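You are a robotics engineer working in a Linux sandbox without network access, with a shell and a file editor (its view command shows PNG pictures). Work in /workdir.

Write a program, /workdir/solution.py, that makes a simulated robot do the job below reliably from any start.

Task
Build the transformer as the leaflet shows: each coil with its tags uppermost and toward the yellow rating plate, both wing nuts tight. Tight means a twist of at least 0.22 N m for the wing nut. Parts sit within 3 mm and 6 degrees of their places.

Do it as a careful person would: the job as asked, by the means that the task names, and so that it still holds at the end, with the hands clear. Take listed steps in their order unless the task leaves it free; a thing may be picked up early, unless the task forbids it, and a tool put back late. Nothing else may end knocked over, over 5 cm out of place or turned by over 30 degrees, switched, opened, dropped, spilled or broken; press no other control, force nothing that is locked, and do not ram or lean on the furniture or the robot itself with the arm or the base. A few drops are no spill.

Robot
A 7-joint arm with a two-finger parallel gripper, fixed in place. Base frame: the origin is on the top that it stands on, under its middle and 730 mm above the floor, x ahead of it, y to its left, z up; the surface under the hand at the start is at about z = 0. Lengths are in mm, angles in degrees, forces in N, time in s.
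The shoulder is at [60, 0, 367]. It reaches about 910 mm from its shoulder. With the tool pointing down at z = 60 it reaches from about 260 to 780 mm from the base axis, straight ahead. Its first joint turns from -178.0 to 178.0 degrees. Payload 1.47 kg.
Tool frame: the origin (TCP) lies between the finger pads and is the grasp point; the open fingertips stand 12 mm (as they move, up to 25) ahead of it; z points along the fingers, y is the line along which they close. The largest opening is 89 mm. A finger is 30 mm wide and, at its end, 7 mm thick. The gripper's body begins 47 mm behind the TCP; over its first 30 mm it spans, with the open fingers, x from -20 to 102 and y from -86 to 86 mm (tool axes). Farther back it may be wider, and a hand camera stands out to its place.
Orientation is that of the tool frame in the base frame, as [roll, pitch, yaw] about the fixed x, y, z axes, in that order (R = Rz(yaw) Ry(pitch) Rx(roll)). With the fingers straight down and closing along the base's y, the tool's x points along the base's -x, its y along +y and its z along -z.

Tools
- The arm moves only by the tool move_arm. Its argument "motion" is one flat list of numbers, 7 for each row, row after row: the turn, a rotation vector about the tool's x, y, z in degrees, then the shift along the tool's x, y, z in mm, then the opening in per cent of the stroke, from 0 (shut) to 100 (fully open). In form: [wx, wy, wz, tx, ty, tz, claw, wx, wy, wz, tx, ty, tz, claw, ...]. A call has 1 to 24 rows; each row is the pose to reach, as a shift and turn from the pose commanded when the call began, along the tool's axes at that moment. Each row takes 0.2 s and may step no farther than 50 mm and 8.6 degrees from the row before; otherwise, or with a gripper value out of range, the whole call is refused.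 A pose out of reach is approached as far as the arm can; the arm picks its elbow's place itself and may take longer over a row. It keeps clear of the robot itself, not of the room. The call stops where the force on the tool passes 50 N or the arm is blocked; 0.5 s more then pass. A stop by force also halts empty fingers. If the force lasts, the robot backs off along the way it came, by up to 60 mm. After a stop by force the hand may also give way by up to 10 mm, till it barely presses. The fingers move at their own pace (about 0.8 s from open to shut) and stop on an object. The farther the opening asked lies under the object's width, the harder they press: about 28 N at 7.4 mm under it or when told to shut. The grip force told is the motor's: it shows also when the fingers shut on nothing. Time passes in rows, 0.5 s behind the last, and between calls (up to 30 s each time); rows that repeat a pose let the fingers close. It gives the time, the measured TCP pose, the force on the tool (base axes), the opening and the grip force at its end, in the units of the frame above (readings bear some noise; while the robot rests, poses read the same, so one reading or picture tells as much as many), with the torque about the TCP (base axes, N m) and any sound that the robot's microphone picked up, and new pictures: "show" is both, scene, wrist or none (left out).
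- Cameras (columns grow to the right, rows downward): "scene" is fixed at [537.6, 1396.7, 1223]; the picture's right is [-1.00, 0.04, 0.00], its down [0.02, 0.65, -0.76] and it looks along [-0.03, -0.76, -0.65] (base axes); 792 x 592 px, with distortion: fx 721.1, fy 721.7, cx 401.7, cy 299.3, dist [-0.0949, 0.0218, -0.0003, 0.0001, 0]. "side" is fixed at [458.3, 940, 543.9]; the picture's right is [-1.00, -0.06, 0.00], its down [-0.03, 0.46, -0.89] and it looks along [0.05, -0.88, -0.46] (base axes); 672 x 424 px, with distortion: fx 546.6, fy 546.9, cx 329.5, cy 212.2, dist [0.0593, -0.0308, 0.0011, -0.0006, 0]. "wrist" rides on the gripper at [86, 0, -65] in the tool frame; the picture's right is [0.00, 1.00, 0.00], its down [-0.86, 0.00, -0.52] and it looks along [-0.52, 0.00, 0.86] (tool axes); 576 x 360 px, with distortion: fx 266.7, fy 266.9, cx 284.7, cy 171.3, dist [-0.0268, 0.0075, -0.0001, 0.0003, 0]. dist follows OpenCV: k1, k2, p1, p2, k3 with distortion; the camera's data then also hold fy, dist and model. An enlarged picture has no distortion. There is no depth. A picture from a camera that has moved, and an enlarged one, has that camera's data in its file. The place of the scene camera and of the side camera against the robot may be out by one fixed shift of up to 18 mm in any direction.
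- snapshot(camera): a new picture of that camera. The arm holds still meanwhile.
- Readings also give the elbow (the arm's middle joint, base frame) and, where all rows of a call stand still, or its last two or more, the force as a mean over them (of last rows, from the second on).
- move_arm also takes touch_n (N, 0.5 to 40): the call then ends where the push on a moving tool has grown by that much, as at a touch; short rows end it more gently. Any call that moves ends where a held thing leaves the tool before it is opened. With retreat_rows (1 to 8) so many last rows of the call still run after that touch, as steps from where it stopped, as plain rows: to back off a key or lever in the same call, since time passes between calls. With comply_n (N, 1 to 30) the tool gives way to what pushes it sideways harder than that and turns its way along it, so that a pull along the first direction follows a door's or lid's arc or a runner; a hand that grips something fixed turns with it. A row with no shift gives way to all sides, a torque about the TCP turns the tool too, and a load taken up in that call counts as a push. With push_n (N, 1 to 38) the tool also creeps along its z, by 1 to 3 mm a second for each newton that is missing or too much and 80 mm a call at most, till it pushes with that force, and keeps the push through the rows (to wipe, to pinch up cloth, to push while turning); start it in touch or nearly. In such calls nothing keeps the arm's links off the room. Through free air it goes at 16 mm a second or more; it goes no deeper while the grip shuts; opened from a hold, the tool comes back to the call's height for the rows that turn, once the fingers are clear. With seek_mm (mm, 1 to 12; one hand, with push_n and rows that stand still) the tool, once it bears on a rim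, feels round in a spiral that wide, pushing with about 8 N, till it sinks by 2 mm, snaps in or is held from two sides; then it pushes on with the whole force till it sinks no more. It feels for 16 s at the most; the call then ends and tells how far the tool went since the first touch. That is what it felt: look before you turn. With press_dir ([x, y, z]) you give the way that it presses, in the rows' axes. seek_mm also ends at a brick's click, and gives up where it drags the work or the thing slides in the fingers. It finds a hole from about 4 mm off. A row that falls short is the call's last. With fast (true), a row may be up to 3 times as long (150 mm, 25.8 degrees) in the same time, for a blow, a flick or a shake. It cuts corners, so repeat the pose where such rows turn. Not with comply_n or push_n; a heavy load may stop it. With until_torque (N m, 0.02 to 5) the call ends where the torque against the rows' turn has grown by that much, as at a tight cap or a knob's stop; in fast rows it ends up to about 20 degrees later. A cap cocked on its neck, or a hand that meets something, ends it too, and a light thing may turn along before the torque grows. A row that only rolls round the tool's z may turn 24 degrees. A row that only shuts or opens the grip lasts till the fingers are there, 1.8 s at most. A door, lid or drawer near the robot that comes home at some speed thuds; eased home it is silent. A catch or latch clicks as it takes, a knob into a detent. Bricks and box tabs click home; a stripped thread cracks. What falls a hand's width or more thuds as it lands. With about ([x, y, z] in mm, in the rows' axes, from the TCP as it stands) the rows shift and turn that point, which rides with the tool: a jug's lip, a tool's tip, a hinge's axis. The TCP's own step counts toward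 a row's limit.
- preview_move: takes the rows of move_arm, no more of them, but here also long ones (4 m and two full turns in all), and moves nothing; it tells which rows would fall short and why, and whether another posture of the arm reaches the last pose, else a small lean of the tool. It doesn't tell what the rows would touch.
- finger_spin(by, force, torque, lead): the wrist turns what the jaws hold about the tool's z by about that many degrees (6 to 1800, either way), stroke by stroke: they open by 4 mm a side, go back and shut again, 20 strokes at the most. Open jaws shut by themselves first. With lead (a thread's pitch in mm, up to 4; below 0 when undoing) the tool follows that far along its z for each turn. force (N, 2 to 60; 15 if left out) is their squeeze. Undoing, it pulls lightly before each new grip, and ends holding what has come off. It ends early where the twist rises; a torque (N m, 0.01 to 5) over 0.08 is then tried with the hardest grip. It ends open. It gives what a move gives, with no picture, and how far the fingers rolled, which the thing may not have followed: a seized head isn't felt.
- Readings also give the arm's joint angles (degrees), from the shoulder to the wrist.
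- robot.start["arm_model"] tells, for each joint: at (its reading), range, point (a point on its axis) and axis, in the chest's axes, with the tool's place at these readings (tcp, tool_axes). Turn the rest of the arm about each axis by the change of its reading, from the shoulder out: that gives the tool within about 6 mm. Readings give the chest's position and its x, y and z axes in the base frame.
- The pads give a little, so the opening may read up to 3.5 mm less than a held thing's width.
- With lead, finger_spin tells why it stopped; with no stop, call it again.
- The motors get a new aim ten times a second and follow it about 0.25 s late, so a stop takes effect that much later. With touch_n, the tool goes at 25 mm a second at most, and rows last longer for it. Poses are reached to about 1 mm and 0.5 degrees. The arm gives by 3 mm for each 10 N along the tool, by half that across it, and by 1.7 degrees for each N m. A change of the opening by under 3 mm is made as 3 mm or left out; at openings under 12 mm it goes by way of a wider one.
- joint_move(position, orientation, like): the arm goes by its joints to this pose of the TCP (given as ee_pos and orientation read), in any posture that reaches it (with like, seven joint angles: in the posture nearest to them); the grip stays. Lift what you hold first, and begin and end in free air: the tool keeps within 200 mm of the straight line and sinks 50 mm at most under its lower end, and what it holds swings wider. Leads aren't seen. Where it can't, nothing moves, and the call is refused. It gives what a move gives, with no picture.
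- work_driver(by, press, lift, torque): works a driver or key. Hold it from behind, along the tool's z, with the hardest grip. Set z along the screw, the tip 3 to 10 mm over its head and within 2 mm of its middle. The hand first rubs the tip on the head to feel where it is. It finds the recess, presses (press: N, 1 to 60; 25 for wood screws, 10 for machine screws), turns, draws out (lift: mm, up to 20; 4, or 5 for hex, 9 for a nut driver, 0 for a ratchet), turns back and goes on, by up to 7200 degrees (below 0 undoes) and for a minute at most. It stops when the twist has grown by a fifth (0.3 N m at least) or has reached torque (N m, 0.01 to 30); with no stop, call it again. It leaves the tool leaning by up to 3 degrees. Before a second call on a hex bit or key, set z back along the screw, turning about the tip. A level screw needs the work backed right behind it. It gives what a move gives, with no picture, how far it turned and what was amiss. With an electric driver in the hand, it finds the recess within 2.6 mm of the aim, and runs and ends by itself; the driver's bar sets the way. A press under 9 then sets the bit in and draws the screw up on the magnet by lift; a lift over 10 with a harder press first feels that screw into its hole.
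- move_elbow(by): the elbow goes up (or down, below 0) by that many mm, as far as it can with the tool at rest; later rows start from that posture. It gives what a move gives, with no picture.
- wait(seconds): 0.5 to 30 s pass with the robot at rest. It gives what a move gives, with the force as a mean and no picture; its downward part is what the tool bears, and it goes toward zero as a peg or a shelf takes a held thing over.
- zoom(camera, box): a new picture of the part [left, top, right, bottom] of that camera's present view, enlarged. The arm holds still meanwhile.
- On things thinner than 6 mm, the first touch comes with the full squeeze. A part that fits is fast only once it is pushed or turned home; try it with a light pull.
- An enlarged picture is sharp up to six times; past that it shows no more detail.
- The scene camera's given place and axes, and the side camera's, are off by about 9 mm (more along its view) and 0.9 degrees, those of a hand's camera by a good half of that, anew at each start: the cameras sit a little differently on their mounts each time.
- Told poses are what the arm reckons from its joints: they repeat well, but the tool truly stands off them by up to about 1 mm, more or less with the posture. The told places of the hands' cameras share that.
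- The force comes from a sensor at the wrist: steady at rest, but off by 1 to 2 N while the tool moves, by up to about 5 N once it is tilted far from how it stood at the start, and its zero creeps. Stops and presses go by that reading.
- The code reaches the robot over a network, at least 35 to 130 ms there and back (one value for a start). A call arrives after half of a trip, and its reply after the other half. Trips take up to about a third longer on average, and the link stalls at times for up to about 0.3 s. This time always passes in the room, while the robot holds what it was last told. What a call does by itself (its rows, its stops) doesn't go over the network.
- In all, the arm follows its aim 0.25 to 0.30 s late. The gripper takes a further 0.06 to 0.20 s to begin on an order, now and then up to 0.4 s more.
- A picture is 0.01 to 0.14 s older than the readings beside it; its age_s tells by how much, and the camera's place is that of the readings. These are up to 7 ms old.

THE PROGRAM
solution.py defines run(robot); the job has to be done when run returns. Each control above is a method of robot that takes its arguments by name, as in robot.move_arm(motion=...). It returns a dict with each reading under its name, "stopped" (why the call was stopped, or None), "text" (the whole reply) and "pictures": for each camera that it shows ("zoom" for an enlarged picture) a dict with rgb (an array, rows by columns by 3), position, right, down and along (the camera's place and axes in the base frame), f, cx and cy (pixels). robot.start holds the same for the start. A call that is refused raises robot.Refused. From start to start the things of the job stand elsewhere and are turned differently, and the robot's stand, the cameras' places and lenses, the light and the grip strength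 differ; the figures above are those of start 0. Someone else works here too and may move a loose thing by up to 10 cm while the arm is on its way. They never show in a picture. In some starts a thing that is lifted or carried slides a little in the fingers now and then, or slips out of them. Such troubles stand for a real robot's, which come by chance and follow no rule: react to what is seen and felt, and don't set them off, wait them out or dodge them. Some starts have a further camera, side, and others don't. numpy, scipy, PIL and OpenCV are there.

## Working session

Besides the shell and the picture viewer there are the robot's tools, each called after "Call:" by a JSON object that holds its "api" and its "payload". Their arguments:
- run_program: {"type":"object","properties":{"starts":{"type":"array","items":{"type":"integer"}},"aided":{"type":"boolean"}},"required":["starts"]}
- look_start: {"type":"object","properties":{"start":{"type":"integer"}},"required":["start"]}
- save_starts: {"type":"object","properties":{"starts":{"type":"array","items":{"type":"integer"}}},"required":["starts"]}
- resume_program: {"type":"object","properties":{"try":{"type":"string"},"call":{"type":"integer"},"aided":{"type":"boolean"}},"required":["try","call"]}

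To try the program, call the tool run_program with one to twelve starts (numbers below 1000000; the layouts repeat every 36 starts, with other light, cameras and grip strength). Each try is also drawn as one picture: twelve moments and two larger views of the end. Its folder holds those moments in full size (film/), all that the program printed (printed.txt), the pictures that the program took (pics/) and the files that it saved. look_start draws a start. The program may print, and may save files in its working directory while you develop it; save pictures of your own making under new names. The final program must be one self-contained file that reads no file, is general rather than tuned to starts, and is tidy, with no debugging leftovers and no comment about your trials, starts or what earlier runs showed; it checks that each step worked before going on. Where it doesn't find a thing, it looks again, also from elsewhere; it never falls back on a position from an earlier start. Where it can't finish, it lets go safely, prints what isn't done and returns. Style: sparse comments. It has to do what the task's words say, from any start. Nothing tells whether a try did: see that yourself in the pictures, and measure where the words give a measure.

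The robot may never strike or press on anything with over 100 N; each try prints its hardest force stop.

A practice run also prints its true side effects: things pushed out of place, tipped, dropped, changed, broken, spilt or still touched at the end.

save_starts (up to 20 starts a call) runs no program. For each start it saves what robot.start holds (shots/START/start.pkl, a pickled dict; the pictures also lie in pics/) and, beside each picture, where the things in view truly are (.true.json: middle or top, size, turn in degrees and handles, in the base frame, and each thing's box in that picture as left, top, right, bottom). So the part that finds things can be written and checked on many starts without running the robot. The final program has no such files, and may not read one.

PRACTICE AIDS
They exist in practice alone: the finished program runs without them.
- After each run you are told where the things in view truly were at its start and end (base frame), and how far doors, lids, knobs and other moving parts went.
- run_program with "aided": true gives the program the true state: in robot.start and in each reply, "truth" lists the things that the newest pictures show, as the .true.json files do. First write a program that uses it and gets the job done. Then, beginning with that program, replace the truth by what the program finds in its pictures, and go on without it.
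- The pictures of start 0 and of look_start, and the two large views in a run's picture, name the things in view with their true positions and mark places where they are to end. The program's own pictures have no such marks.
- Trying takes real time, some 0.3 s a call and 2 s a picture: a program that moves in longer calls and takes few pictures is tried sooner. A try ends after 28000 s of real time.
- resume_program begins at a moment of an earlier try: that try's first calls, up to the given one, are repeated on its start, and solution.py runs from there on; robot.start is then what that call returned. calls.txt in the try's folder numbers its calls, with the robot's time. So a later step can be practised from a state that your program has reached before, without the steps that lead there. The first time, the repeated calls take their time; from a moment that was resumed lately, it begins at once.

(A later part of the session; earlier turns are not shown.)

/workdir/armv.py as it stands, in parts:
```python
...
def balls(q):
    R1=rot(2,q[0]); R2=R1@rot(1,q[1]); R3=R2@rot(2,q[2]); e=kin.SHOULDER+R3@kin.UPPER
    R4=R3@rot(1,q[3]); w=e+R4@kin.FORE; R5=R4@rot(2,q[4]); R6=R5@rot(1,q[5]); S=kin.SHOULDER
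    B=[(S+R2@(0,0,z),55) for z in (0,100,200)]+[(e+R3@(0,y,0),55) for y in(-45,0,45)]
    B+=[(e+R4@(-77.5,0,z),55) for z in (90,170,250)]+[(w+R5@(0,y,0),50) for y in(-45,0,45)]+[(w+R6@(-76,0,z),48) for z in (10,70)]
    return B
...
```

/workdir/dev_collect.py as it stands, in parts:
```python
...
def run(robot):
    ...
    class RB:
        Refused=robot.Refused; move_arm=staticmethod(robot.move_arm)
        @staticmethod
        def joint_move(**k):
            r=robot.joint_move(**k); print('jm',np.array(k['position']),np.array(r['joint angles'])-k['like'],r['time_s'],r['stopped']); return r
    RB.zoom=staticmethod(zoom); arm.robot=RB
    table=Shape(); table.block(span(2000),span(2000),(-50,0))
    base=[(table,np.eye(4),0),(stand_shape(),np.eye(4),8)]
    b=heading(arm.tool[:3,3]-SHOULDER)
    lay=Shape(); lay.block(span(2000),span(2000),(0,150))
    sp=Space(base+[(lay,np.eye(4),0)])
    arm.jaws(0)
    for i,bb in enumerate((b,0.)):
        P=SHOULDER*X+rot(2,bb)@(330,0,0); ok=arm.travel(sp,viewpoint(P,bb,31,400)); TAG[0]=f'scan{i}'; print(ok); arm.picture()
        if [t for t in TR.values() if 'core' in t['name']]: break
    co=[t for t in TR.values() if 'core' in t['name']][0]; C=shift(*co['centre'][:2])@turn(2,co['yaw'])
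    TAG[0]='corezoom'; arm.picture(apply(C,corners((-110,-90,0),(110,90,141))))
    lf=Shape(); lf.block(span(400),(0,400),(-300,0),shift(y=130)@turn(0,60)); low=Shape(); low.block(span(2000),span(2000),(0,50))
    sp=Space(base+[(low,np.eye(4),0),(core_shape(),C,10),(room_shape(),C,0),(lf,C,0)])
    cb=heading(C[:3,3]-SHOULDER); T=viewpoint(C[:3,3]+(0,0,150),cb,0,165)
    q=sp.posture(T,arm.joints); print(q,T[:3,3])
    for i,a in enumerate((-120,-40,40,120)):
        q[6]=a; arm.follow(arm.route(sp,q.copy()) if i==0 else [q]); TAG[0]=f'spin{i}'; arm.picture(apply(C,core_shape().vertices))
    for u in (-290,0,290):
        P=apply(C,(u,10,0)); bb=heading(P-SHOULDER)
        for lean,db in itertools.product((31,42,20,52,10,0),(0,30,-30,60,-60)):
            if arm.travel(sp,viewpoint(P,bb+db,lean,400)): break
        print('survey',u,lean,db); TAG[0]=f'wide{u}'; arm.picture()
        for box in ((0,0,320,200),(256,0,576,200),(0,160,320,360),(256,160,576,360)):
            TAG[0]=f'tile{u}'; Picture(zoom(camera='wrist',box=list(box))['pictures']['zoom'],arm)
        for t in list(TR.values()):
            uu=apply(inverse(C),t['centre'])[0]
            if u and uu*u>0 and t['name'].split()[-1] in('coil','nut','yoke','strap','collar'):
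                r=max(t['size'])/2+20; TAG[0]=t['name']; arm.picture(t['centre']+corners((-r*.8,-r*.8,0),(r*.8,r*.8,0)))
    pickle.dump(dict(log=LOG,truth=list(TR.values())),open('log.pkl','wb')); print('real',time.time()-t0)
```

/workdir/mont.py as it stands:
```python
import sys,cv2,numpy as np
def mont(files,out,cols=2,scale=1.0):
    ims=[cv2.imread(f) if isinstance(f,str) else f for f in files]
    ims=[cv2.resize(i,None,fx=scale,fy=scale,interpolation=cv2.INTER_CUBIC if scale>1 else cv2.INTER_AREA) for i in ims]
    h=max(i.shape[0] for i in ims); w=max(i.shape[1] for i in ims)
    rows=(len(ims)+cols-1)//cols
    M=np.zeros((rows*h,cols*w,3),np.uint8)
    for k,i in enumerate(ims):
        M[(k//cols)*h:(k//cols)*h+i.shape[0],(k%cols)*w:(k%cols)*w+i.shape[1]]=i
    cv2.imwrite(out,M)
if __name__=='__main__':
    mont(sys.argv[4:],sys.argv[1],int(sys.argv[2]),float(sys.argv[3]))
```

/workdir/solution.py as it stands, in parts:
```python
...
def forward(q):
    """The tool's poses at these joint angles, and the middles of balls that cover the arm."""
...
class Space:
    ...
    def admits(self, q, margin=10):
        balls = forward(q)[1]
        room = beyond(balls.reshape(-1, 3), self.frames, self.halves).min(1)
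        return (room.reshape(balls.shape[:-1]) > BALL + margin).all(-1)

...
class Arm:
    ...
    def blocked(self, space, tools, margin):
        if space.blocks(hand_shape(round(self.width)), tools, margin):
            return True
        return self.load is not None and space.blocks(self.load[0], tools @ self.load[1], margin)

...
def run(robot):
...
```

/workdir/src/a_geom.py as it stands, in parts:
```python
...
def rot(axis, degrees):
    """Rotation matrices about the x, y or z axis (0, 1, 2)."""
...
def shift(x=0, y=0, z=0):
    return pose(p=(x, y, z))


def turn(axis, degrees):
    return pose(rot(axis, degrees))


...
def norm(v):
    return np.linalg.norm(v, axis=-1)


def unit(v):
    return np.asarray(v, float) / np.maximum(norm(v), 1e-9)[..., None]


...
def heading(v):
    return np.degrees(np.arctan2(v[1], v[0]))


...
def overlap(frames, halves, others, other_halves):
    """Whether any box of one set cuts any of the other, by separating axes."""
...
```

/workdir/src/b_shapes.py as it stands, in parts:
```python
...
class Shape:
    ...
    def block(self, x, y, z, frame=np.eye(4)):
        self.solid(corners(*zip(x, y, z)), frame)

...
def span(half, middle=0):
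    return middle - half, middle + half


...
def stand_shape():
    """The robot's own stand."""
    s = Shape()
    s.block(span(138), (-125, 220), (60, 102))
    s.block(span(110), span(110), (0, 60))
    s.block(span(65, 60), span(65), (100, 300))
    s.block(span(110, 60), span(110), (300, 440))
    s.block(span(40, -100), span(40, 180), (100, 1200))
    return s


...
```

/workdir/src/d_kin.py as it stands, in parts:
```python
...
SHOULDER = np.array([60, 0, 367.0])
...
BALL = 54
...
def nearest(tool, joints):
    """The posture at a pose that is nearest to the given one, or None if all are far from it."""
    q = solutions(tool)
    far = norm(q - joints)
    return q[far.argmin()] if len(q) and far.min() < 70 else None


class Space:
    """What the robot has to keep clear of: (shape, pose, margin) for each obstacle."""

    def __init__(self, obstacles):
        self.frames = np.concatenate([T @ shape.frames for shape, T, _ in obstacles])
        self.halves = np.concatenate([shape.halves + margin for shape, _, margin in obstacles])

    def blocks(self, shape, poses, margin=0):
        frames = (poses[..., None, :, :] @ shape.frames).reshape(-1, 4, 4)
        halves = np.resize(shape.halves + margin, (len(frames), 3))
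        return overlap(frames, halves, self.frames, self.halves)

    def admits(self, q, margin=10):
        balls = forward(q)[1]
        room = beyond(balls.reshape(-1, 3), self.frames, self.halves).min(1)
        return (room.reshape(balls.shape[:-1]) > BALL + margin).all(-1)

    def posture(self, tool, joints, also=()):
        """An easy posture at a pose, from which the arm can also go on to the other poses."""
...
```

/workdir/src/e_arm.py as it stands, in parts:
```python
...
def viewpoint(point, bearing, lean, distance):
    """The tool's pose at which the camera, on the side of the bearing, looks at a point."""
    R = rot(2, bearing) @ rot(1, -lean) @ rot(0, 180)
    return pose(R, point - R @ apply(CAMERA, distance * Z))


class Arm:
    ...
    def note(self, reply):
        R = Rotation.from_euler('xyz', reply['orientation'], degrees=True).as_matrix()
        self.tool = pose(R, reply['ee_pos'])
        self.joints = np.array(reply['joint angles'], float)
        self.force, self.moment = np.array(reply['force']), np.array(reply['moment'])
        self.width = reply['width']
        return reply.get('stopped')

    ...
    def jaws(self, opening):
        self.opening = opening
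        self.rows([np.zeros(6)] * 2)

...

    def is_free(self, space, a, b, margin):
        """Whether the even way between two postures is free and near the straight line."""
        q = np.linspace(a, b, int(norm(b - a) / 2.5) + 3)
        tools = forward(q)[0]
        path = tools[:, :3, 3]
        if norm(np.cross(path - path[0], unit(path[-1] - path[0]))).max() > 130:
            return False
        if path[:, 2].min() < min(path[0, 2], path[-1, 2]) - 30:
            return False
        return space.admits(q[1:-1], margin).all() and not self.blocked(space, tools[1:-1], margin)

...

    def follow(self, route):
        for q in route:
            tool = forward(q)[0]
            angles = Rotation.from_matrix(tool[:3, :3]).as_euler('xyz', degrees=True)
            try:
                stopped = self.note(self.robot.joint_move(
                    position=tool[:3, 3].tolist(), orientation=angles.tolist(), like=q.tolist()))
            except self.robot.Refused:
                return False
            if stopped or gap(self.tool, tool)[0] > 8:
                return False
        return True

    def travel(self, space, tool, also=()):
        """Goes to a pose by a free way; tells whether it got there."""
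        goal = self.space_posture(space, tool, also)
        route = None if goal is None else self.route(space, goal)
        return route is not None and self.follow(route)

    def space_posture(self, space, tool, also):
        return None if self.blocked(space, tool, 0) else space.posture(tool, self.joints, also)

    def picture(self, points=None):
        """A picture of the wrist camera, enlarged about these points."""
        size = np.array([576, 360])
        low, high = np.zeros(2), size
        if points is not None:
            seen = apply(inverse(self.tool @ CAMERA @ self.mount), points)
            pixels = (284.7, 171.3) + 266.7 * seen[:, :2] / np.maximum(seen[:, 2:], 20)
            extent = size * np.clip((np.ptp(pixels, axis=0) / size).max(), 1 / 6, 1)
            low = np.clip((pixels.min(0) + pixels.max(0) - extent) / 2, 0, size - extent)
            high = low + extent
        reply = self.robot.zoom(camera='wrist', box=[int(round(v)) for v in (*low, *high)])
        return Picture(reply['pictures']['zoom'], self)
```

Call:
{"api": "run_program", "payload": {"starts": [0,31], "aided": true}}

```text
start 0: the program crashed; ended at 10 s after 6 calls; force stops 0; side effects: none; picture: runs/010_start0/film.png
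truly, at the start (base frame, mm): fibre collar middle [534.0, 195.0, 19.0], turned -135.0 degrees; fibre collar middle [590.0, 251.0, 19.0], turned -135.0 degrees; yellow coil middle [685.0, 393.0, 19.0], turned -172.0 degrees; green coil middle [617.0, 178.0, 21.0], turned -144.0 degrees; fibre collar middle [277.0, -23.0, 19.0], turned -133.0 degrees; fibre collar middle [222.0, -81.0, 19.0], turned -133.0 degrees; yellow coil middle [377.0, -113.0, 24.0], turned -167.0 degrees; green coil middle [295.0, -150.0, 21.0], turned -133.0 degrees; laminated yoke middle [735.0, 151.0, 16.0], turned 48.0 degrees; clamp strap middle [222.0, -205.0, 20.0], turned -43.0 degrees; wing nut middle [787.0, 295.0, 8.0], turned 141.0 degrees; wing nut middle [193.0, -265.0, 11.0], turned -160.0 degrees; transformer core middle [445.0, 50.0, 70.0], turned -135.0 degrees; transformer leaflet middle [565.0, -187.0, 133.0], turned -132.0 degrees; yoke board middle [252.0, -116.0, 10.0], turned -133.0 degrees; coil board middle [626.0, 223.0, 10.0], turned -135.0 degrees
truly, at the end (base frame, mm): fibre collar middle [534.0, 195.0, 19.0], turned -135.0 degrees; fibre collar middle [590.0, 251.0, 19.0], turned -135.0 degrees; yellow coil middle [685.0, 393.0, 19.0], turned -172.0 degrees; green coil middle [617.0, 178.0, 21.0], turned -144.0 degrees; fibre collar middle [277.0, -23.0, 19.0], turned -133.0 degrees; fibre collar middle [222.0, -81.0, 19.0], turned -133.0 degrees; yellow coil middle [377.0, -113.0, 24.0], turned -167.0 degrees; green coil middle [295.0, -150.0, 21.0], turned -133.0 degrees; laminated yoke middle [735.0, 151.0, 16.0], turned 48.0 degrees; clamp strap middle [222.0, -205.0, 20.0], turned -43.0 degrees; wing nut middle [787.0, 295.0, 8.0], turned 141.0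 degrees; wing nut middle [193.0, -265.0, 11.0], turned -160.0 degrees; transformer core middle [445.0, 50.0, 70.0], turned -135.0 degrees; yoke board middle [252.0, -116.0, 10.0], turned -133.0 degrees; transformer leaflet middle [565.0, -187.0, 133.0], turned -132.0 degrees
jm [427.  -30.4 338.9] [ 0.   0.2  0.1 -0.1 -0.2  0.1  0.2] 4.5 None
jm [409.2 -29.1 300.4] [ 4.5 -0.7 -2.8  0.5 -3.7 -0.7  4.2] 8.3 None
jm [349.5 -24.1 300.4] [ 5.7 -1.  -3.1  0.8 -5.3 -1.2  6.5] 9.4 None
True
[  7.4  -7.    0.  142.6   0.   44.4   0. ] [444.1  49.9 226.8]
Traceback (most recent call last):
  File "solution.py", line 597, in run
    q[6]=a; arm.follow(arm.route(sp,q.copy()) if i==0 else [q]); TAG[0]=f'spin{i}'; arm.picture(apply(C,core_shape().vertices))
            ~~~~~~~~~~^^^^^^^^^^^^^^^^^^^^^^^^^^^^^^^^^^^^^^^^^
  File "solution.py", line 527, in follow
    for q in route:
             ^^^^^
TypeError: 'NoneType' object is not iterable

start 31: the program crashed; ended at 2 s after 3 calls; force stops 0; side effects: none; picture: runs/010_start31/film.png
truly, at the start (base frame, mm): fibre collar middle [463.0, 195.0, 19.0], turned -135.0 degrees; fibre collar middle [520.0, 251.0, 19.0], turned -135.0 degrees; yellow coil middle [533.0, 354.0, 24.0], turned 128.0 degrees; green coil middle [597.0, 221.0, 21.0], turned -112.0 degrees; fibre collar middle [230.0, -39.0, 19.0], turned -135.0 degrees; fibre collar middle [173.0, -95.0, 19.0], turned -135.0 degrees; yellow coil middle [341.0, -160.0, 22.0], turned 141.0 degrees; green coil middle [159.0, -321.0, 12.0], turned -35.0 degrees; laminated yoke middle [689.0, 305.0, 13.0], turned -47.0 degrees; clamp strap middle [170.0, -219.0, 20.0], turned -45.0 degrees; wing nut middle [454.0, 305.0, 8.0], turned 20.0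 degrees; wing nut middle [95.0, -145.0, 20.0], turned -135.0 degrees; transformer leaflet middle [629.0, -104.0, 133.0], turned -138.0 degrees; transformer core middle [375.0, 50.0, 70.0], turned -135.0 degrees; yoke board middle [202.0, -131.0, 10.0], turned -135.0 degrees; coil board middle [555.0, 223.0, 10.0], turned -135.0 degrees
truly, at the end (base frame, mm): fibre collar middle [463.0, 195.0, 19.0], turned -135.0 degrees; fibre collar middle [520.0, 251.0, 19.0], turned -135.0 degrees; yellow coil middle [533.0, 354.0, 24.0], turned 128.0 degrees; green coil middle [597.0, 221.0, 21.0], turned -112.0 degrees; fibre collar middle [230.0, -39.0, 19.0], turned -135.0 degrees; fibre collar middle [173.0, -95.0, 19.0], turned -135.0 degrees; yellow coil middle [341.0, -160.0, 22.0], turned 141.0 degrees; green coil middle [159.0, -321.0, 12.0], turned -35.0 degrees; laminated yoke middle [689.0, 305.0, 13.0], turned -47.0 degrees; clamp strap middle [170.0, -219.0, 20.0], turned -45.0 degrees; wing nut middle [454.0, 305.0, 8.0], turned 20.0 degrees; wing nut middle [95.0, -145.0, 20.0], turned -135.0 degrees; transformer leaflet middle [629.0, -104.0, 133.0], turned -138.0 degrees; transformer core middle [375.0, 50.0, 70.0], turned -135.0 degrees; yoke board middle [202.0, -131.0, 10.0], turned -135.0 degrees; coil board middle [555.0, 223.0, 10.0], turned -135.0 degrees
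False
[  9.  -21.    0.  155.7   0.   45.3   0. ] [374.1  49.9 226.8]
Traceback (most recent call last):
  File "solution.py", line 597, in run
    q[6]=a; arm.follow(arm.route(sp,q.copy()) if i==0 else [q]); TAG[0]=f'spin{i}'; arm.picture(apply(C,core_shape().vertices))
            ~~~~~~~~~~^^^^^^^^^^^^^^^^^^^^^^^^^^^^^^^^^^^^^^^^^
  File "solution.py", line 527, in follow
    for q in route:
             ^^^^^
TypeError: 'NoneType' object is not iterable
```

```bash
cd /workdir && cat > fake.py <<'E'
"""kinematic stand-in for the robot"""
import pickle,json,numpy as np
from scipy.spatial.transform import Rotation
def truth(s):
    T={}
    for c in ('scene','side','wrist'):
        for th in json.load(open(f'/workdir/shots/{s}/pics/000_{c}.true.json'))['things']: T[(th['name'],tuple(th['centre']))]=th
    return list(T.values())
class Fake:
    class Refused(Exception): pass
    def __init__(s,n,G,verbose=False):
        s.G=G; s.start=pickle.load(open(f'/workdir/shots/{n}/start.pkl','rb')); s.q=np.array(s.start['joint angles']); s.w=88.8; s.tr=truth(n); s.start['truth']=s.tr; s.t=0; s.v=verbose; s.njm=0
        s.T=G['forward'](s.q)[0]; s.hold=None
    def reply(s,stop=None):
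        return {'ee_pos':s.T[:3,3].tolist(),'orientation':Rotation.from_matrix(s.T[:3,:3]).as_euler('xyz',degrees=True).tolist(),'joint angles':s.q.tolist(),'force':[0,0,0],'moment':[0,0,0],'width':s.w,'stopped':stop,'time_s':round(s.t,1),'truth':s.tr,'grasp_force':0,'text':''}
    def joint_move(s,position,orientation,like):
        s.t+=0.8+np.abs(np.array(like)-s.q).max()/40; s.q=np.array(like); s.T=s.G['forward'](s.q)[0]; s.njm+=1
        if s.v: print('  jm',np.round(position),np.round(s.q))
        return s.reply()
    def move_arm(s,motion,**k):
        M=np.array(motion).reshape(-1,7); T0=s.T; G=s.G; s.t+=0.5+0.2*len(M)
        for r in M:
            T=T0@G['pose'](G['from_rotvec'](r[:3]),r[3:6]); q=G['nearest'](T,s.q)
            if q is None: print('  SHORT'); return s.reply('short')
            s.q,s.T=q,T; s.w=max(r[6]*0.888,s.hold or 0)
        return s.reply()
    def zoom(s,camera,box):
        s.t+=1; r=s.reply(); r['pictures']={'zoom':{}}; return r
E
cat > /tmp/t.py <<'E'
import sys; sys.path.insert(0,'/workdir')
from fake import *
G={'__name__':'x'}; import types; m=types.ModuleType('x'); sys.modules['x']=m; G=m.__dict__
exec(open('/workdir/solution.py').read(),G)
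for s in map(int,sys.argv[1:]):
    print('==',s); G['run'](Fake(s,G))
E
python3 - <<'E'
p='/workdir/dev_collect.py'; s=open(p).read()
s=s.replace("P=SHOULDER*X+rot(2,bb)@(330,0,0); ok=arm.travel(sp,viewpoint(P,bb,31,400))","P=SHOULDER*X+rot(2,bb)@(340,0,0); ok=arm.travel(sp,viewpoint(P,bb,20,380))")
s=s.replace("T=viewpoint(C[:3,3]+(0,0,150),cb,0,165)","T=viewpoint(C[:3,3]+(0,0,125),cb,0,165)")
s=s.replace("(0,150))","(0,120))")
open(p,'w').write(s)
E
cat src/a_geom.py src/b_shapes.py src/d_kin.py src/e_arm.py dev_collect.py > solution.py; cd /tmp; python3 /tmp/t.py 0 31 2>&1 | tail -40
```

```text
== 0
jm [413.4 -29.4 282.8] [0. 0. 0. 0. 0. 0. 0.] 5.5 None
True
[  7.4  -3.8   0.  144.1   0.   39.7   0. ] [444.1  49.9 201.8]
jm [444.1  49.9 201.8] [0. 0. 0. 0. 0. 0. 0.] 11.3 None
jm [444.1  49.9 201.8] [0. 0. 0. 0. 0. 0. 0.] 15.1 None
jm [444.1  49.9 201.8] [0. 0. 0. 0. 0. 0. 0.] 18.9 None
jm [444.1  49.9 201.8] [0. 0. 0. 0. 0. 0. 0.] 22.7 None
jm [620.6 232.8 300.4] [0. 0. 0. 0. 0. 0. 0.] 27.5 None
survey -290 31 0
jm [480.1  22.8 300.4] [0. 0. 0. 0. 0. 0. 0.] 41.1 None
jm [420.2  19.5 300.4] [0. 0. 0. 0. 0. 0. 0.] 42.2 None
survey 0 31 30
jm [480.1  22.8 300.4] [0. 0. 0. 0. 0. 0. 0.] 48.4 None
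jm [ 182.8 -247.3  287.3] [0. 0. 0. 0. 0. 0. 0.] 52.1 None
jm [ 156.2 -193.6  287.3] [0. 0. 0. 0. 0. 0. 0.] 53.2 None
survey 290 42 60
real 0.27327394485473633
== 31
False
[  9.  -17.2   0.  157.5   0.   39.8   0. ] [374.1  49.9 201.8]
Traceback (most recent call last):
  File "/tmp/t.py", line 6, in <module>
    print('==',s); G['run'](Fake(s,G))
                   ~~~~~~~~^^^^^^^^^^^
  File "<string>", line 597, in run
  File "<string>", line 527, in follow
TypeError: 'NoneType' object is not iterable
```

```bash
cd /workdir && python3 - <<'E'
p='/workdir/src/b_shapes.py'; s=open(p).read()
s=s.replace("    s.block(span(65, 60), span(65), (100, 300))\n    s.block(span(110, 60), span(110), (300, 440))\n","    for yaw in (0, 45):\n        s.block(span(48), span(48), (100, 400), shift(60) @ turn(2, yaw))\n")
open(p,'w').write(s)
p='/workdir/dev_collect.py'; s=open(p).read()
s=s.replace("for lean,db in itertools.product((31,42,20,52,10,0),(0,30,-30,60,-60)):","for db,lean in itertools.product((0,30,-30,60,-60),(31,20,42,10,0,52,-10)):")
s=s.replace("r=robot.joint_move(**k); print('jm',np.array(k['position']),np.array(r['joint angles'])-k['like'],r['time_s'],r['stopped']); return r","r=robot.joint_move(**k); e=np.abs(np.array(r['joint angles'])-k['like']).max()\n            if e>10 or r['stopped']: print('jm',np.array(k['position']),e,r['time_s'],r['stopped'])\n            return r")
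s=s.replace("; print(q,T[:3,3])","").replace("print(ok); ","ok or print('scan failed'); ").replace("print('survey',u,lean,db); ","print(u,lean,db,end=' | '); ")
open(p,'w').write(s)
E
cat src/a_geom.py src/b_shapes.py src/d_kin.py src/e_arm.py dev_collect.py > solution.py; cd /tmp; python3 /tmp/t.py $(seq 0 19) $(seq 21 35) 2>&1 | tr '\n' ' ' | sed 's/==/\n/g'
```

```text
 0 -290 31 0 | 0 31 0 | 290 10 0 | real 0.24899530410766602 
 1 -290 31 0 | 0 31 0 | 290 20 0 | real 0.19756197929382324 
 2 -290 31 0 | 0 10 0 | 290 20 0 | real 0.413287878036499 
 3 -290 31 0 | 0 10 0 | 290 20 0 | real 0.39978480339050293 
 4 -290 31 0 | 0 31 0 | 290 31 0 | real 0.20874619483947754 
 5 -290 31 0 | 0 10 0 | 290 20 0 | real 0.3913760185241699 
 6 -290 31 0 | 0 31 0 | 290 31 0 | real 0.1967923641204834 
 7 -290 31 0 | 0 31 0 | 290 31 0 | real 0.2154102325439453 
 8 Traceback (most recent call last):   File "/tmp/t.py", line 6, in <module>     print('
',s); G['run'](Fake(s,G))                    ~~~~~~~~^^^^^^^^^^^   File "<string>", line 599, in run   File "<string>", line 527, in follow TypeError: 'NoneType' object is not iterable 
```

```bash
cd /workdir && cat > /tmp/t2.py <<'E'
import sys; sys.path.insert(0,'/workdir')
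from fake import *
import types; m=types.ModuleType('x'); sys.modules['x']=m; G=m.__dict__
exec(open('/workdir/solution.py').read(),G); globals().update({k:v for k,v in G.items() if k[0]!='_'})
np.set_printoptions(precision=1,suppress=True,linewidth=170)
r0=Arm.raised
def raised(s,sp,q,h):
    a=r0(s,sp,q,h); print('raised',q,h,a,s.blocked(sp,forward(q)[0],22),sp.admits(q,22),forward(q)[0][:3,3]); return a
Arm.raised=raised
run(Fake(8,G,True))
E
cd /tmp; python3 t2.py 2>&1 | tail -32 | head -24
```

```text
raised [-53.1 -20.4  15.  139.2   5.9  60.7 138. ] 0 [-53.1 -20.4  15.  139.2   5.9  60.7 138. ] False True [ 350.2 -217.8  311.9]
raised [-47.9 -34.1  12.2 161.6  12.5  32.4  -9. ] 0 [-48.5 -19.7  12.1 151.3   8.2  28.2  -6. ] False False [ 343.5 -213.1  282.8]
  jm [ 391. -249.  283.] [-49. -20.  12. 151.   8.  28.  -6.]
  jm [ 343. -213.  283.] [-48. -34.  12. 162.  13.  32.  -9.]
raised [-47.9 -34.1  12.2 161.6  12.5  32.4  -9. ] 0 None False False [ 343.5 -213.1  282.8]
raised [   9.   -17.2    0.   157.5    0.    39.8 -120. ] 0 [   9.   -17.2    0.   157.5    0.    39.8 -120. ] False True [374.1  49.9 201.8]
raised [-47.9 -34.1  12.2 161.6  12.5  32.4  -9. ] 0 None False False [ 343.5 -213.1  282.8]
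raised [   9.   -17.2    0.   157.5    0.    39.8 -120. ] 0 [   9.   -17.2    0.   157.5    0.    39.8 -120. ] False True [374.1  49.9 201.8]
raised [-47.9 -34.1  12.2 161.6  12.5  32.4  -9. ] 130 None False False [ 343.5 -213.1  282.8]
raised [   9.   -17.2    0.   157.5    0.    39.8 -120. ] 130 [   9.   -17.2    0.   157.5    0.    39.8 -120. ] False True [374.1  49.9 201.8]
raised [-47.9 -34.1  12.2 161.6  12.5  32.4  -9. ] 130 None False False [ 343.5 -213.1  282.8]
raised [   9.   -17.2    0.   157.5    0.    39.8 -120. ] 130 [   9.   -17.2    0.   157.5    0.    39.8 -120. ] False True [374.1  49.9 201.8]
raised [-47.9 -34.1  12.2 161.6  12.5  32.4  -9. ] 200 None False False [ 343.5 -213.1  282.8]
raised [   9.   -17.2    0.   157.5    0.    39.8 -120. ] 200 [   9.   -17.2    0.   157.5    0.    39.8 -120. ] False True [374.1  49.9 201.8]
raised [-47.9 -34.1  12.2 161.6  12.5  32.4  -9. ] 200 None False False [ 343.5 -213.1  282.8]
raised [   9.   -17.2    0.   157.5    0.    39.8 -120. ] 200 [   9.   -17.2    0.   157.5    0.    39.8 -120. ] False True [374.1  49.9 201.8]
raised [-47.9 -34.1  12.2 161.6  12.5  32.4  -9. ] 280 None False False [ 343.5 -213.1  282.8]
raised [   9.   -17.2    0.   157.5    0.    39.8 -120. ] 280 [   9.   -27.     0.   150.6    0.    56.4 -120. ] False True [374.1  49.9 201.8]
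raised [-47.9 -34.1  12.2 161.6  12.5  32.4  -9. ] 280 None False False [ 343.5 -213.1  282.8]
raised [   9.   -17.2    0.   157.5    0.    39.8 -120. ] 280 [   9.   -27.     0.   150.6    0.    56.4 -120. ] False True [374.1  49.9 201.8]
raised [-47.9 -34.1  12.2 161.6  12.5  32.4  -9. ] 350 None False False [ 343.5 -213.1  282.8]
raised [   9.   -17.2    0.   157.5    0.    39.8 -120. ] 350 [   9.   -31.     0.   141.6    0.    69.3 -120. ] False True [374.1  49.9 201.8]
raised [-47.9 -34.1  12.2 161.6  12.5  32.4  -9. ] 350 None False False [ 343.5 -213.1  282.8]
raised [   9.   -17.2    0.   157.5    0.    39.8 -120. ] 350 [   9.   -31.     0.   141.6    0.    69.3 -120. ] False True [374.1  49.9 201.8]
```

```bash
cd /workdir && python3 - <<'E'
p='/workdir/src/e_arm.py'; s=open(p).read()
a=s.index("    def is_free("); b=s.index("    def follow(")
s=s[:a]+'''    def is_free(self, space, a, b, ends, margin):
        """Whether the even way between two postures is free; less room will do near the ends."""
        q = np.linspace(a, b, int(norm(b - a) / 1.8) + 3)
        tools = forward(q)[0]
        path = tools[:, :3, 3]
        if norm(np.cross(path - path[0], unit(path[-1] - path[0]))).max() > 130:
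            return False
        if path[:, 2].min() < min(path[0, 2], path[-1, 2]) - 30:
            return False
        margins = np.minimum(2 * norm(q[:, None] - ends).min(1) - 5, margin)
        return space.admits(q, margins).all() and not self.blocked(space, tools, margins)

    def route(self, space, goal):
        """The quickest free way to a posture, by way of higher ones if need be."""
        ends = np.array([self.joints, goal])
        bearings = [heading(tool[:3, 3] - SHOULDER) for tool in forward(ends)[0]]
        rests = [np.array([bearing, -15, 0, 140, 0, 55, ends[:, 6].mean()])
                 for bearing in np.linspace(*bearings, 3)]
        stages = [[(), *((tuple(q),) for q in stage)]
                  for stage in (raised(ends[0]), rests, raised(ends[1]))]
        ways = [(tuple(ends[0]), *a, *b, *c, tuple(goal)) for a, b, c in itertools.product(*stages)]
        ways.sort(key=lambda way: (40 + np.abs(np.diff(way, axis=0)).max(1)).sum())
        for margin in (22, 8):
            free = functools.lru_cache(None)(
                lambda a, b: self.is_free(space, np.array(a), np.array(b), ends, margin))
            for way in ways:
                if all(map(free, way, way[1:])):
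                    return np.array(way[1:])
        return None

'''+s[b:]
s=s.replace('''        goal = self.space_posture(space, tool, also)
''','''        goal = None if self.blocked(space, tool, 0) else space.posture(tool, self.joints, also)
''')
a=s.index("    def space_posture("); b=s.index("    def picture(")
s=s[:a]+s[b:]
open(p,'w').write(s)
p='/workdir/src/d_kin.py'; s=open(p).read()
s=s.replace('''class Space:''','''def raised(joints):
    """Some postures above the given one, drawn inward or outward."""
    tool = forward(joints)[0]
    inward = unit((SHOULDER - tool[:3, 3]) * (1, 1, 0))
    moves = ((70, 0), (70, 70), (150, 0), (150, 90), (150, -60), (240, 0), (240, 150), (0, 130))
    found = (nearest(shift(*(min(rise, 340 - tool[2, 3]) * Z + pull * inward)) @ tool, joints)
             for rise, pull in moves)
    return [q for q in found if q is not None]


class Space:''')
s=s.replace('''        frames = (poses[..., None, :, :] @ shape.frames).reshape(-1, 4, 4)
        halves = np.resize(shape.halves + margin, (len(frames), 3))
        return overlap(frames, halves, self.frames, self.halves)
''','''        frames = poses[..., None, :, :] @ shape.frames
        halves = shape.halves + np.broadcast_to(margin, poses.shape[:-2])[..., None, None]
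        return overlap(frames.reshape(-1, 4, 4), halves.reshape(-1, 3), self.frames, self.halves)
''')
s=s.replace("return (room.reshape(balls.shape[:-1]) > BALL + margin).all(-1)","return room.reshape(balls.shape[:-1]).min(-1) > BALL + margin")
open(p,'w').write(s)
E
cat src/a_geom.py src/b_shapes.py src/d_kin.py src/e_arm.py dev_collect.py > solution.py; cd /tmp; python3 /tmp/t.py $(seq 0 19) $(seq 21 35) 2>&1 | tr '\n' ' ' | sed 's/==/\n/g'
```

```text
 0 -290 31 0 | 0 31 0 | 290 10 0 | real 0.5556802749633789 
 1 -290 31 0 | 0 20 0 | 290 10 0 | real 1.0713047981262207 
 2 -290 31 0 | 0 10 0 | 290 20 0 | real 1.1898643970489502 
 3 -290 31 0 | 0 10 0 | 290 20 0 | real 1.2052223682403564 
 4 -290 31 0 | 0 20 0 | 290 20 0 | real 1.041449785232544 
 5 -290 31 0 | 0 10 0 | 290 20 0 | real 1.1160976886749268 
 6 -290 31 0 | 0 20 0 | 290 10 0 | real 1.0698962211608887 
 7 -290 31 0 | 0 20 0 | 290 10 0 | real 1.1869566440582275 
 8 -290 31 0 | 0 20 0 | 290 10 0 | real 1.454801082611084 
 9 -290 31 0 | 0 10 0 | 290 10 0 | real 0.9573311805725098 
 10 -290 31 0 | 0 20 0 | 290 10 0 | real 1.1252388954162598 
 11 -290 31 0 | 0 20 0 | 290 10 0 | real 1.2488439083099365 
 12 -290 31 0 | 0 31 0 | 290 20 0 | real 0.5659000873565674 
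 13 -290 31 0 | 0 31 0 | 290 10 0 | real 0.5050203800201416 
 14 -290 31 0 | 0 20 0 | 290 20 0 | real 1.1842026710510254 
 15 scan failed Traceback (most recent call last):   File "/tmp/t.py", line 6, in <module>     print('
',s); G['run'](Fake(s,G))                    ~~~~~~~~^^^^^^^^^^^   File "<string>", line 596, in run   File "<string>", line 527, in follow TypeError: 'NoneType' object is not iterable 
```

```bash
cd /workdir && python3 -c "
import pickle
for s in range(36):
    d=pickle.load(open(f'shots/{s}/start.pkl','rb')); print(s,[round(x) for x in d['joint angles']],[round(x) for x in d['ee_pos']],end=' | ' if s%2==0 else '\n')
"
```

```text
0 [78, -40, -73, 133, -42, 67, -152] [461, -33, 277] | 1 [74, -43, -44, 134, -29, 80, -136] [380, 95, 371]
2 [90, -28, -72, 134, -31, 59, -142] [454, 92, 268] | 3 [-84, -8, 4, 134, 1, 53, 100] [134, -404, 274]
4 [-52, -28, 10, 141, 5, 67, 135] [311, -216, 341] | 5 [81, -32, -71, 134, -35, 62, -149] [462, 23, 276]
6 [19, 5, 17, 117, -2, 59, -144] [455, 279, 297] | 7 [-54, -8, 3, 129, 1, 60, 129] [329, -323, 311]
8 [-53, -20, 15, 139, 6, 61, 138] [350, -218, 312] | 9 [79, -47, -61, 124, -40, 84, -148] [452, -19, 366]
10 [-44, -11, 7, 138, 2, 54, 141] [372, -238, 276] | 11 [-104, -54, 73, 130, 53, 78, 124] [451, -105, 281]
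12 [-81, 4, -3, 112, 0, 64, 96] [113, -488, 329] | 13 [-36, -1, 3, 127, 0, 54, 147] [435, -244, 273]
14 [-58, -14, 34, 127, 9, 65, 151] [441, -149, 338] | 15 [-86, 37, 100, 119, -39, 73, -150] [512, 3, 315]
16 [-66, -15, 5, 134, 1, 61, 118] [252, -338, 317] | 17 [41, 2, 6, 126, 0, 52, -132] [369, 337, 264]
18 [-76, -15, 5, 132, 2, 62, 109] [194, -368, 327] | 19 [70, -22, -43, 127, -16, 70, -145] [429, 142, 359]
20 [-63, -3, 2, 121, 0, 62, 119] [278, -396, 325] | 21 [-23, 6, -3, 121, 0, 53, 154] [491, -210, 262]
22 [26, 3, 9, 114, 0, 64, -145] [458, 275, 327] | 23 [78, -41, -74, 133, -43, 68, -152] [461, -38, 274]
24 [-60, -12, 5, 136, 1, 56, 124] [287, -319, 291] | 25 [-96, -52, 71, 129, 50, 79, 132] [460, -56, 297]
26 [-26, 0, -1, 115, 0, 64, 153] [481, -213, 335] | 27 [-64, -15, 33, 136, 10, 57, 144] [405, -189, 291]
28 [77, -41, -65, 123, -37, 79, -154] [468, -36, 354] | 29 [-53, -13, 23, 128, 6, 64, 147] [419, -196, 338]
30 [82, 62, -115, 124, 53, 92, 131] [462, -32, 340] | 31 [-103, -55, 74, 131, 53, 78, 125] [453, -96, 278]
32 [34, 5, 7, 115, -1, 60, -139] [429, 318, 304] | 33 [38, -13, 6, 141, 2, 52, -138] [335, 260, 265]
34 [-54, -17, 5, 135, 2, 61, 130] [312, -285, 319] | 35 [-103, -54, 70, 128, 50, 82, 125] [452, -103, 308]
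```

```bash
cd /workdir && python3 - <<'E'
p='/workdir/src/e_arm.py'; s=open(p).read()
s=s.replace('''    def picture(''','''    def unwind(self):
        """Turns the last joint to its middle and brings the elbow up, in free air."""
        if abs(self.joints[2]) > 40:
            self.follow([np.r_[self.joints[:6], 0]])
            self.note(self.robot.move_elbow(by=200))

    def picture(''')
open(p,'w').write(s)
p='/workdir/dev_collect.py'; s=open(p).read()
s=s.replace("Refused=robot.Refused;","Refused=robot.Refused; move_elbow=staticmethod(robot.move_elbow);")
s=s.replace("    arm.jaws(0)\n","    arm.jaws(0); arm.unwind(); print(arm.joints)\n")
open(p,'w').write(s)
p='/workdir/fake.py'; s=open(p).read()
s=s.replace("    def zoom(","    def move_elbow(s,by):\n        Q=s.G['solutions'](s.T); s.q=Q[s.G['strain'](Q).argmin()]; return s.reply()\n    def zoom(")
open(p,'w').write(s)
E
cat src/a_geom.py src/b_shapes.py src/d_kin.py src/e_arm.py dev_collect.py > solution.py; cd /tmp; python3 /tmp/t.py $(seq 15 19) $(seq 21 35) 2>&1 | tr '\n' ' ' | sed 's/==/\n/g' | grep -c real
```

```text
20
```

Call:
{"api": "run_program", "payload": {"starts": [30,31,12], "aided": true}}

```text
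start 30: the program ran to its end; ended at 38 s after 48 calls; force stops 0; side effects: none; picture: runs/011_start30/film.png
truly, at the start (base frame, mm): fibre collar middle [392.0, 124.0, 19.0], turned -135.0 degrees; fibre collar middle [449.0, 180.0, 19.0], turned -135.0 degrees; yellow coil middle [617.0, 259.0, 15.0], turned -9.0 degrees; green coil middle [577.0, 98.0, 21.0], turned 13.0 degrees; fibre collar middle [159.0, -110.0, 19.0], turned -135.0 degrees; fibre collar middle [103.0, -166.0, 19.0], turned -135.0 degrees; yellow coil middle [229.0, -180.0, 24.0], turned -135.0 degrees; green coil middle [35.0, -352.0, 12.0], turned 94.0 degrees; laminated yoke middle [550.0, 331.0, 17.0], turned 40.0 degrees; clamp strap middle [99.0, -290.0, 20.0], turned -45.0 degrees; wing nut middle [452.0, 114.0, 16.0], turned 45.0 degrees; wing nut middle [25.0, -216.0, 20.0], turned -135.0 degrees; transformer leaflet middle [546.0, -168.0, 133.0], turned -139.0 degrees; transformer core middle [304.0, -21.0, 70.0], turned -135.0 degrees; coil board middle [484.0, 152.0, 10.0], turned -135.0 degrees
truly, at the end (base frame, mm): fibre collar middle [392.0, 124.0, 19.0], turned -135.0 degrees; fibre collar middle [449.0, 180.0, 19.0], turned -135.0 degrees; yellow coil middle [617.0, 259.0, 15.0], turned -9.0 degrees; green coil middle [577.0, 98.0, 21.0], turned 13.0 degrees; fibre collar middle [159.0, -110.0, 19.0], turned -135.0 degrees; fibre collar middle [103.0, -166.0, 19.0], turned -135.0 degrees; yellow coil middle [229.0, -180.0, 24.0], turned -135.0 degrees; green coil middle [35.0, -352.0, 12.0], turned 94.0 degrees; laminated yoke middle [550.0, 331.0, 17.0], turned 40.0 degrees; clamp strap middle [99.0, -290.0, 20.0], turned -45.0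 degrees; wing nut middle [452.0, 114.0, 16.0], turned 45.0 degrees; wing nut middle [25.0, -216.0, 20.0], turned -135.0 degrees; yoke board middle [131.0, -202.0, 10.0], turned -135.0 degrees; transformer core middle [304.0, -21.0, 70.0], turned -135.0 degrees
[ 129.7   17.9 -138.5  128.3   12.9   65.8   33.1]
-290 31 0 | 0 10 0 | 290 10 0 | real 73.56091737747192

start 31: the program ran to its end; ended at 34 s after 47 calls; force stops 0; side effects: none; picture: runs/011_start31/film.png
truly, at the start (base frame, mm): fibre collar middle [463.0, 195.0, 19.0], turned -135.0 degrees; fibre collar middle [520.0, 251.0, 19.0], turned -135.0 degrees; yellow coil middle [533.0, 354.0, 24.0], turned 128.0 degrees; green coil middle [597.0, 221.0, 21.0], turned -112.0 degrees; fibre collar middle [230.0, -39.0, 19.0], turned -135.0 degrees; fibre collar middle [173.0, -95.0, 19.0], turned -135.0 degrees; yellow coil middle [341.0, -160.0, 22.0], turned 141.0 degrees; green coil middle [159.0, -321.0, 12.0], turned -35.0 degrees; laminated yoke middle [689.0, 305.0, 13.0], turned -47.0 degrees; clamp strap middle [170.0, -219.0, 20.0], turned -45.0 degrees; wing nut middle [454.0, 305.0, 8.0], turned 20.0 degrees; wing nut middle [95.0, -145.0, 20.0], turned -135.0 degrees; transformer leaflet middle [629.0, -104.0, 133.0], turned -138.0 degrees; transformer core middle [375.0, 50.0, 70.0], turned -135.0 degrees; yoke board middle [202.0, -131.0, 10.0], turned -135.0 degrees; coil board middle [555.0, 223.0, 10.0], turned -135.0 degrees
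truly, at the end (base frame, mm): fibre collar middle [463.0, 195.0, 19.0], turned -135.0 degrees; fibre collar middle [520.0, 251.0, 19.0], turned -135.0 degrees; yellow coil middle [533.0, 354.0, 24.0], turned 128.0 degrees; green coil middle [597.0, 221.0, 21.0], turned -112.0 degrees; fibre collar middle [230.0, -39.0, 19.0], turned -135.0 degrees; fibre collar middle [173.0, -95.0, 19.0], turned -135.0 degrees; yellow coil middle [341.0, -160.0, 22.0], turned 141.0 degrees; green coil middle [159.0, -321.0, 12.0], turned -35.0 degrees; laminated yoke middle [689.0, 305.0, 13.0], turned -47.0 degrees; clamp strap middle [170.0, -219.0, 20.0], turned -45.0 degrees; wing nut middle [454.0, 305.0, 8.0], turned 20.0 degrees; wing nut middle [95.0, -145.0, 20.0], turned -135.0 degrees; yoke board middle [202.0, -131.0, 10.0], turned -135.0 degrees; transformer core middle [375.0, 50.0, 70.0], turned -135.0 degrees
[-69.3 -14.9  53.4 134.9  14.6  55.1  30. ]
-290 31 0 | 0 20 0 | 290 10 0 | real 68.08994269371033

start 12: the program ran to its end; ended at 30 s after 47 calls; force stops 0; side effects: none; picture: runs/011_start12/film.png
truly, at the start (base frame, mm): fibre collar middle [515.0, -240.0, 19.0], turned -180.0 degrees; fibre collar middle [595.0, -240.0, 19.0], turned -180.0 degrees; yellow coil middle [619.0, -325.0, 24.0], turned -79.0 degrees; green coil middle [769.0, -173.0, 12.0], turned 43.0 degrees; fibre collar middle [185.0, -240.0, 19.0], turned -180.0 degrees; fibre collar middle [105.0, -240.0, 19.0], turned -180.0 degrees; yellow coil middle [185.0, -340.0, 24.0], turned -180.0 degrees; green coil middle [105.0, -340.0, 21.0], turned -180.0 degrees; laminated yoke middle [740.0, -406.0, 18.0], turned -11.0 degrees; clamp strap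 middle [15.0, -325.0, 20.0], turned -90.0 degrees; wing nut middle [517.0, -405.0, 8.0], turned -81.0 degrees; wing nut middle [-76.0, -274.0, 8.0], turned 81.0 degrees; transformer leaflet middle [358.0, -560.0, 133.0], turned 180.0 degrees; yoke board middle [100.0, -285.0, 10.0], turned -180.0 degrees; transformer core middle [350.0, -280.0, 70.0], turned -180.0 degrees
truly, at the end (base frame, mm): fibre collar middle [515.0, -240.0, 19.0], turned -180.0 degrees; fibre collar middle [595.0, -240.0, 19.0], turned -180.0 degrees; yellow coil middle [619.0, -325.0, 24.0], turned -79.0 degrees; green coil middle [769.0, -173.0, 12.0], turned 43.0 degrees; fibre collar middle [185.0, -240.0, 19.0], turned -180.0 degrees; fibre collar middle [105.0, -240.0, 19.0], turned -180.0 degrees; yellow coil middle [185.0, -340.0, 24.0], turned -180.0 degrees; green coil middle [105.0, -340.0, 21.0], turned -180.0 degrees; laminated yoke middle [740.0, -406.0, 18.0], turned -11.0 degrees; clamp strap middle [15.0, -325.0, 20.0], turned -90.0 degrees; wing nut middle [517.0, -405.0, 8.0], turned -81.0 degrees; wing nut middle [-76.0, -274.0, 8.0], turned 81.0 degrees; yoke board middle [100.0, -285.0, 10.0], turned -180.0 degrees; transformer core middle [350.0, -280.0, 70.0], turned -180.0 degrees; transformer leaflet middle [358.0, -560.0, 133.0], turned 180.0 degrees
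[-80.8   4.1  -3.  111.8   0.2  64.1  96.1]
-290 31 0 | 0 31 0 | 290 10 0 | real 63.77448773384094
```

```bash
cd /workdir && cat > show.py <<'E'
import sys,pickle,glob
from mont import mont
def load(n): return pickle.load(open(sorted(glob.glob(f'/workdir/runs/*_start{n}/log.pkl') if '_' not in str(n) else [f'/workdir/runs/{n}/log.pkl'])[-1],'rb'))
if __name__=='__main__':
    tags=sys.argv[1].split(','); cols=int(sys.argv[2]); sc=float(sys.argv[3]); ims=[]
    for n in sys.argv[4:]:
        ims+=[l['pic']['rgb'][...,::-1] for l in load(n)['log'] if any(t in l['tag'] for t in tags)]
    mont(ims,'/workdir/v/a.png',cols,sc)
E
python3 show.py scan0,wide 4 0.85 30 31 12; cp v/a.png v/b.png; python3 show.py tile-290,tile290,spin 4 0.8 31
```

```text
(no output)
```

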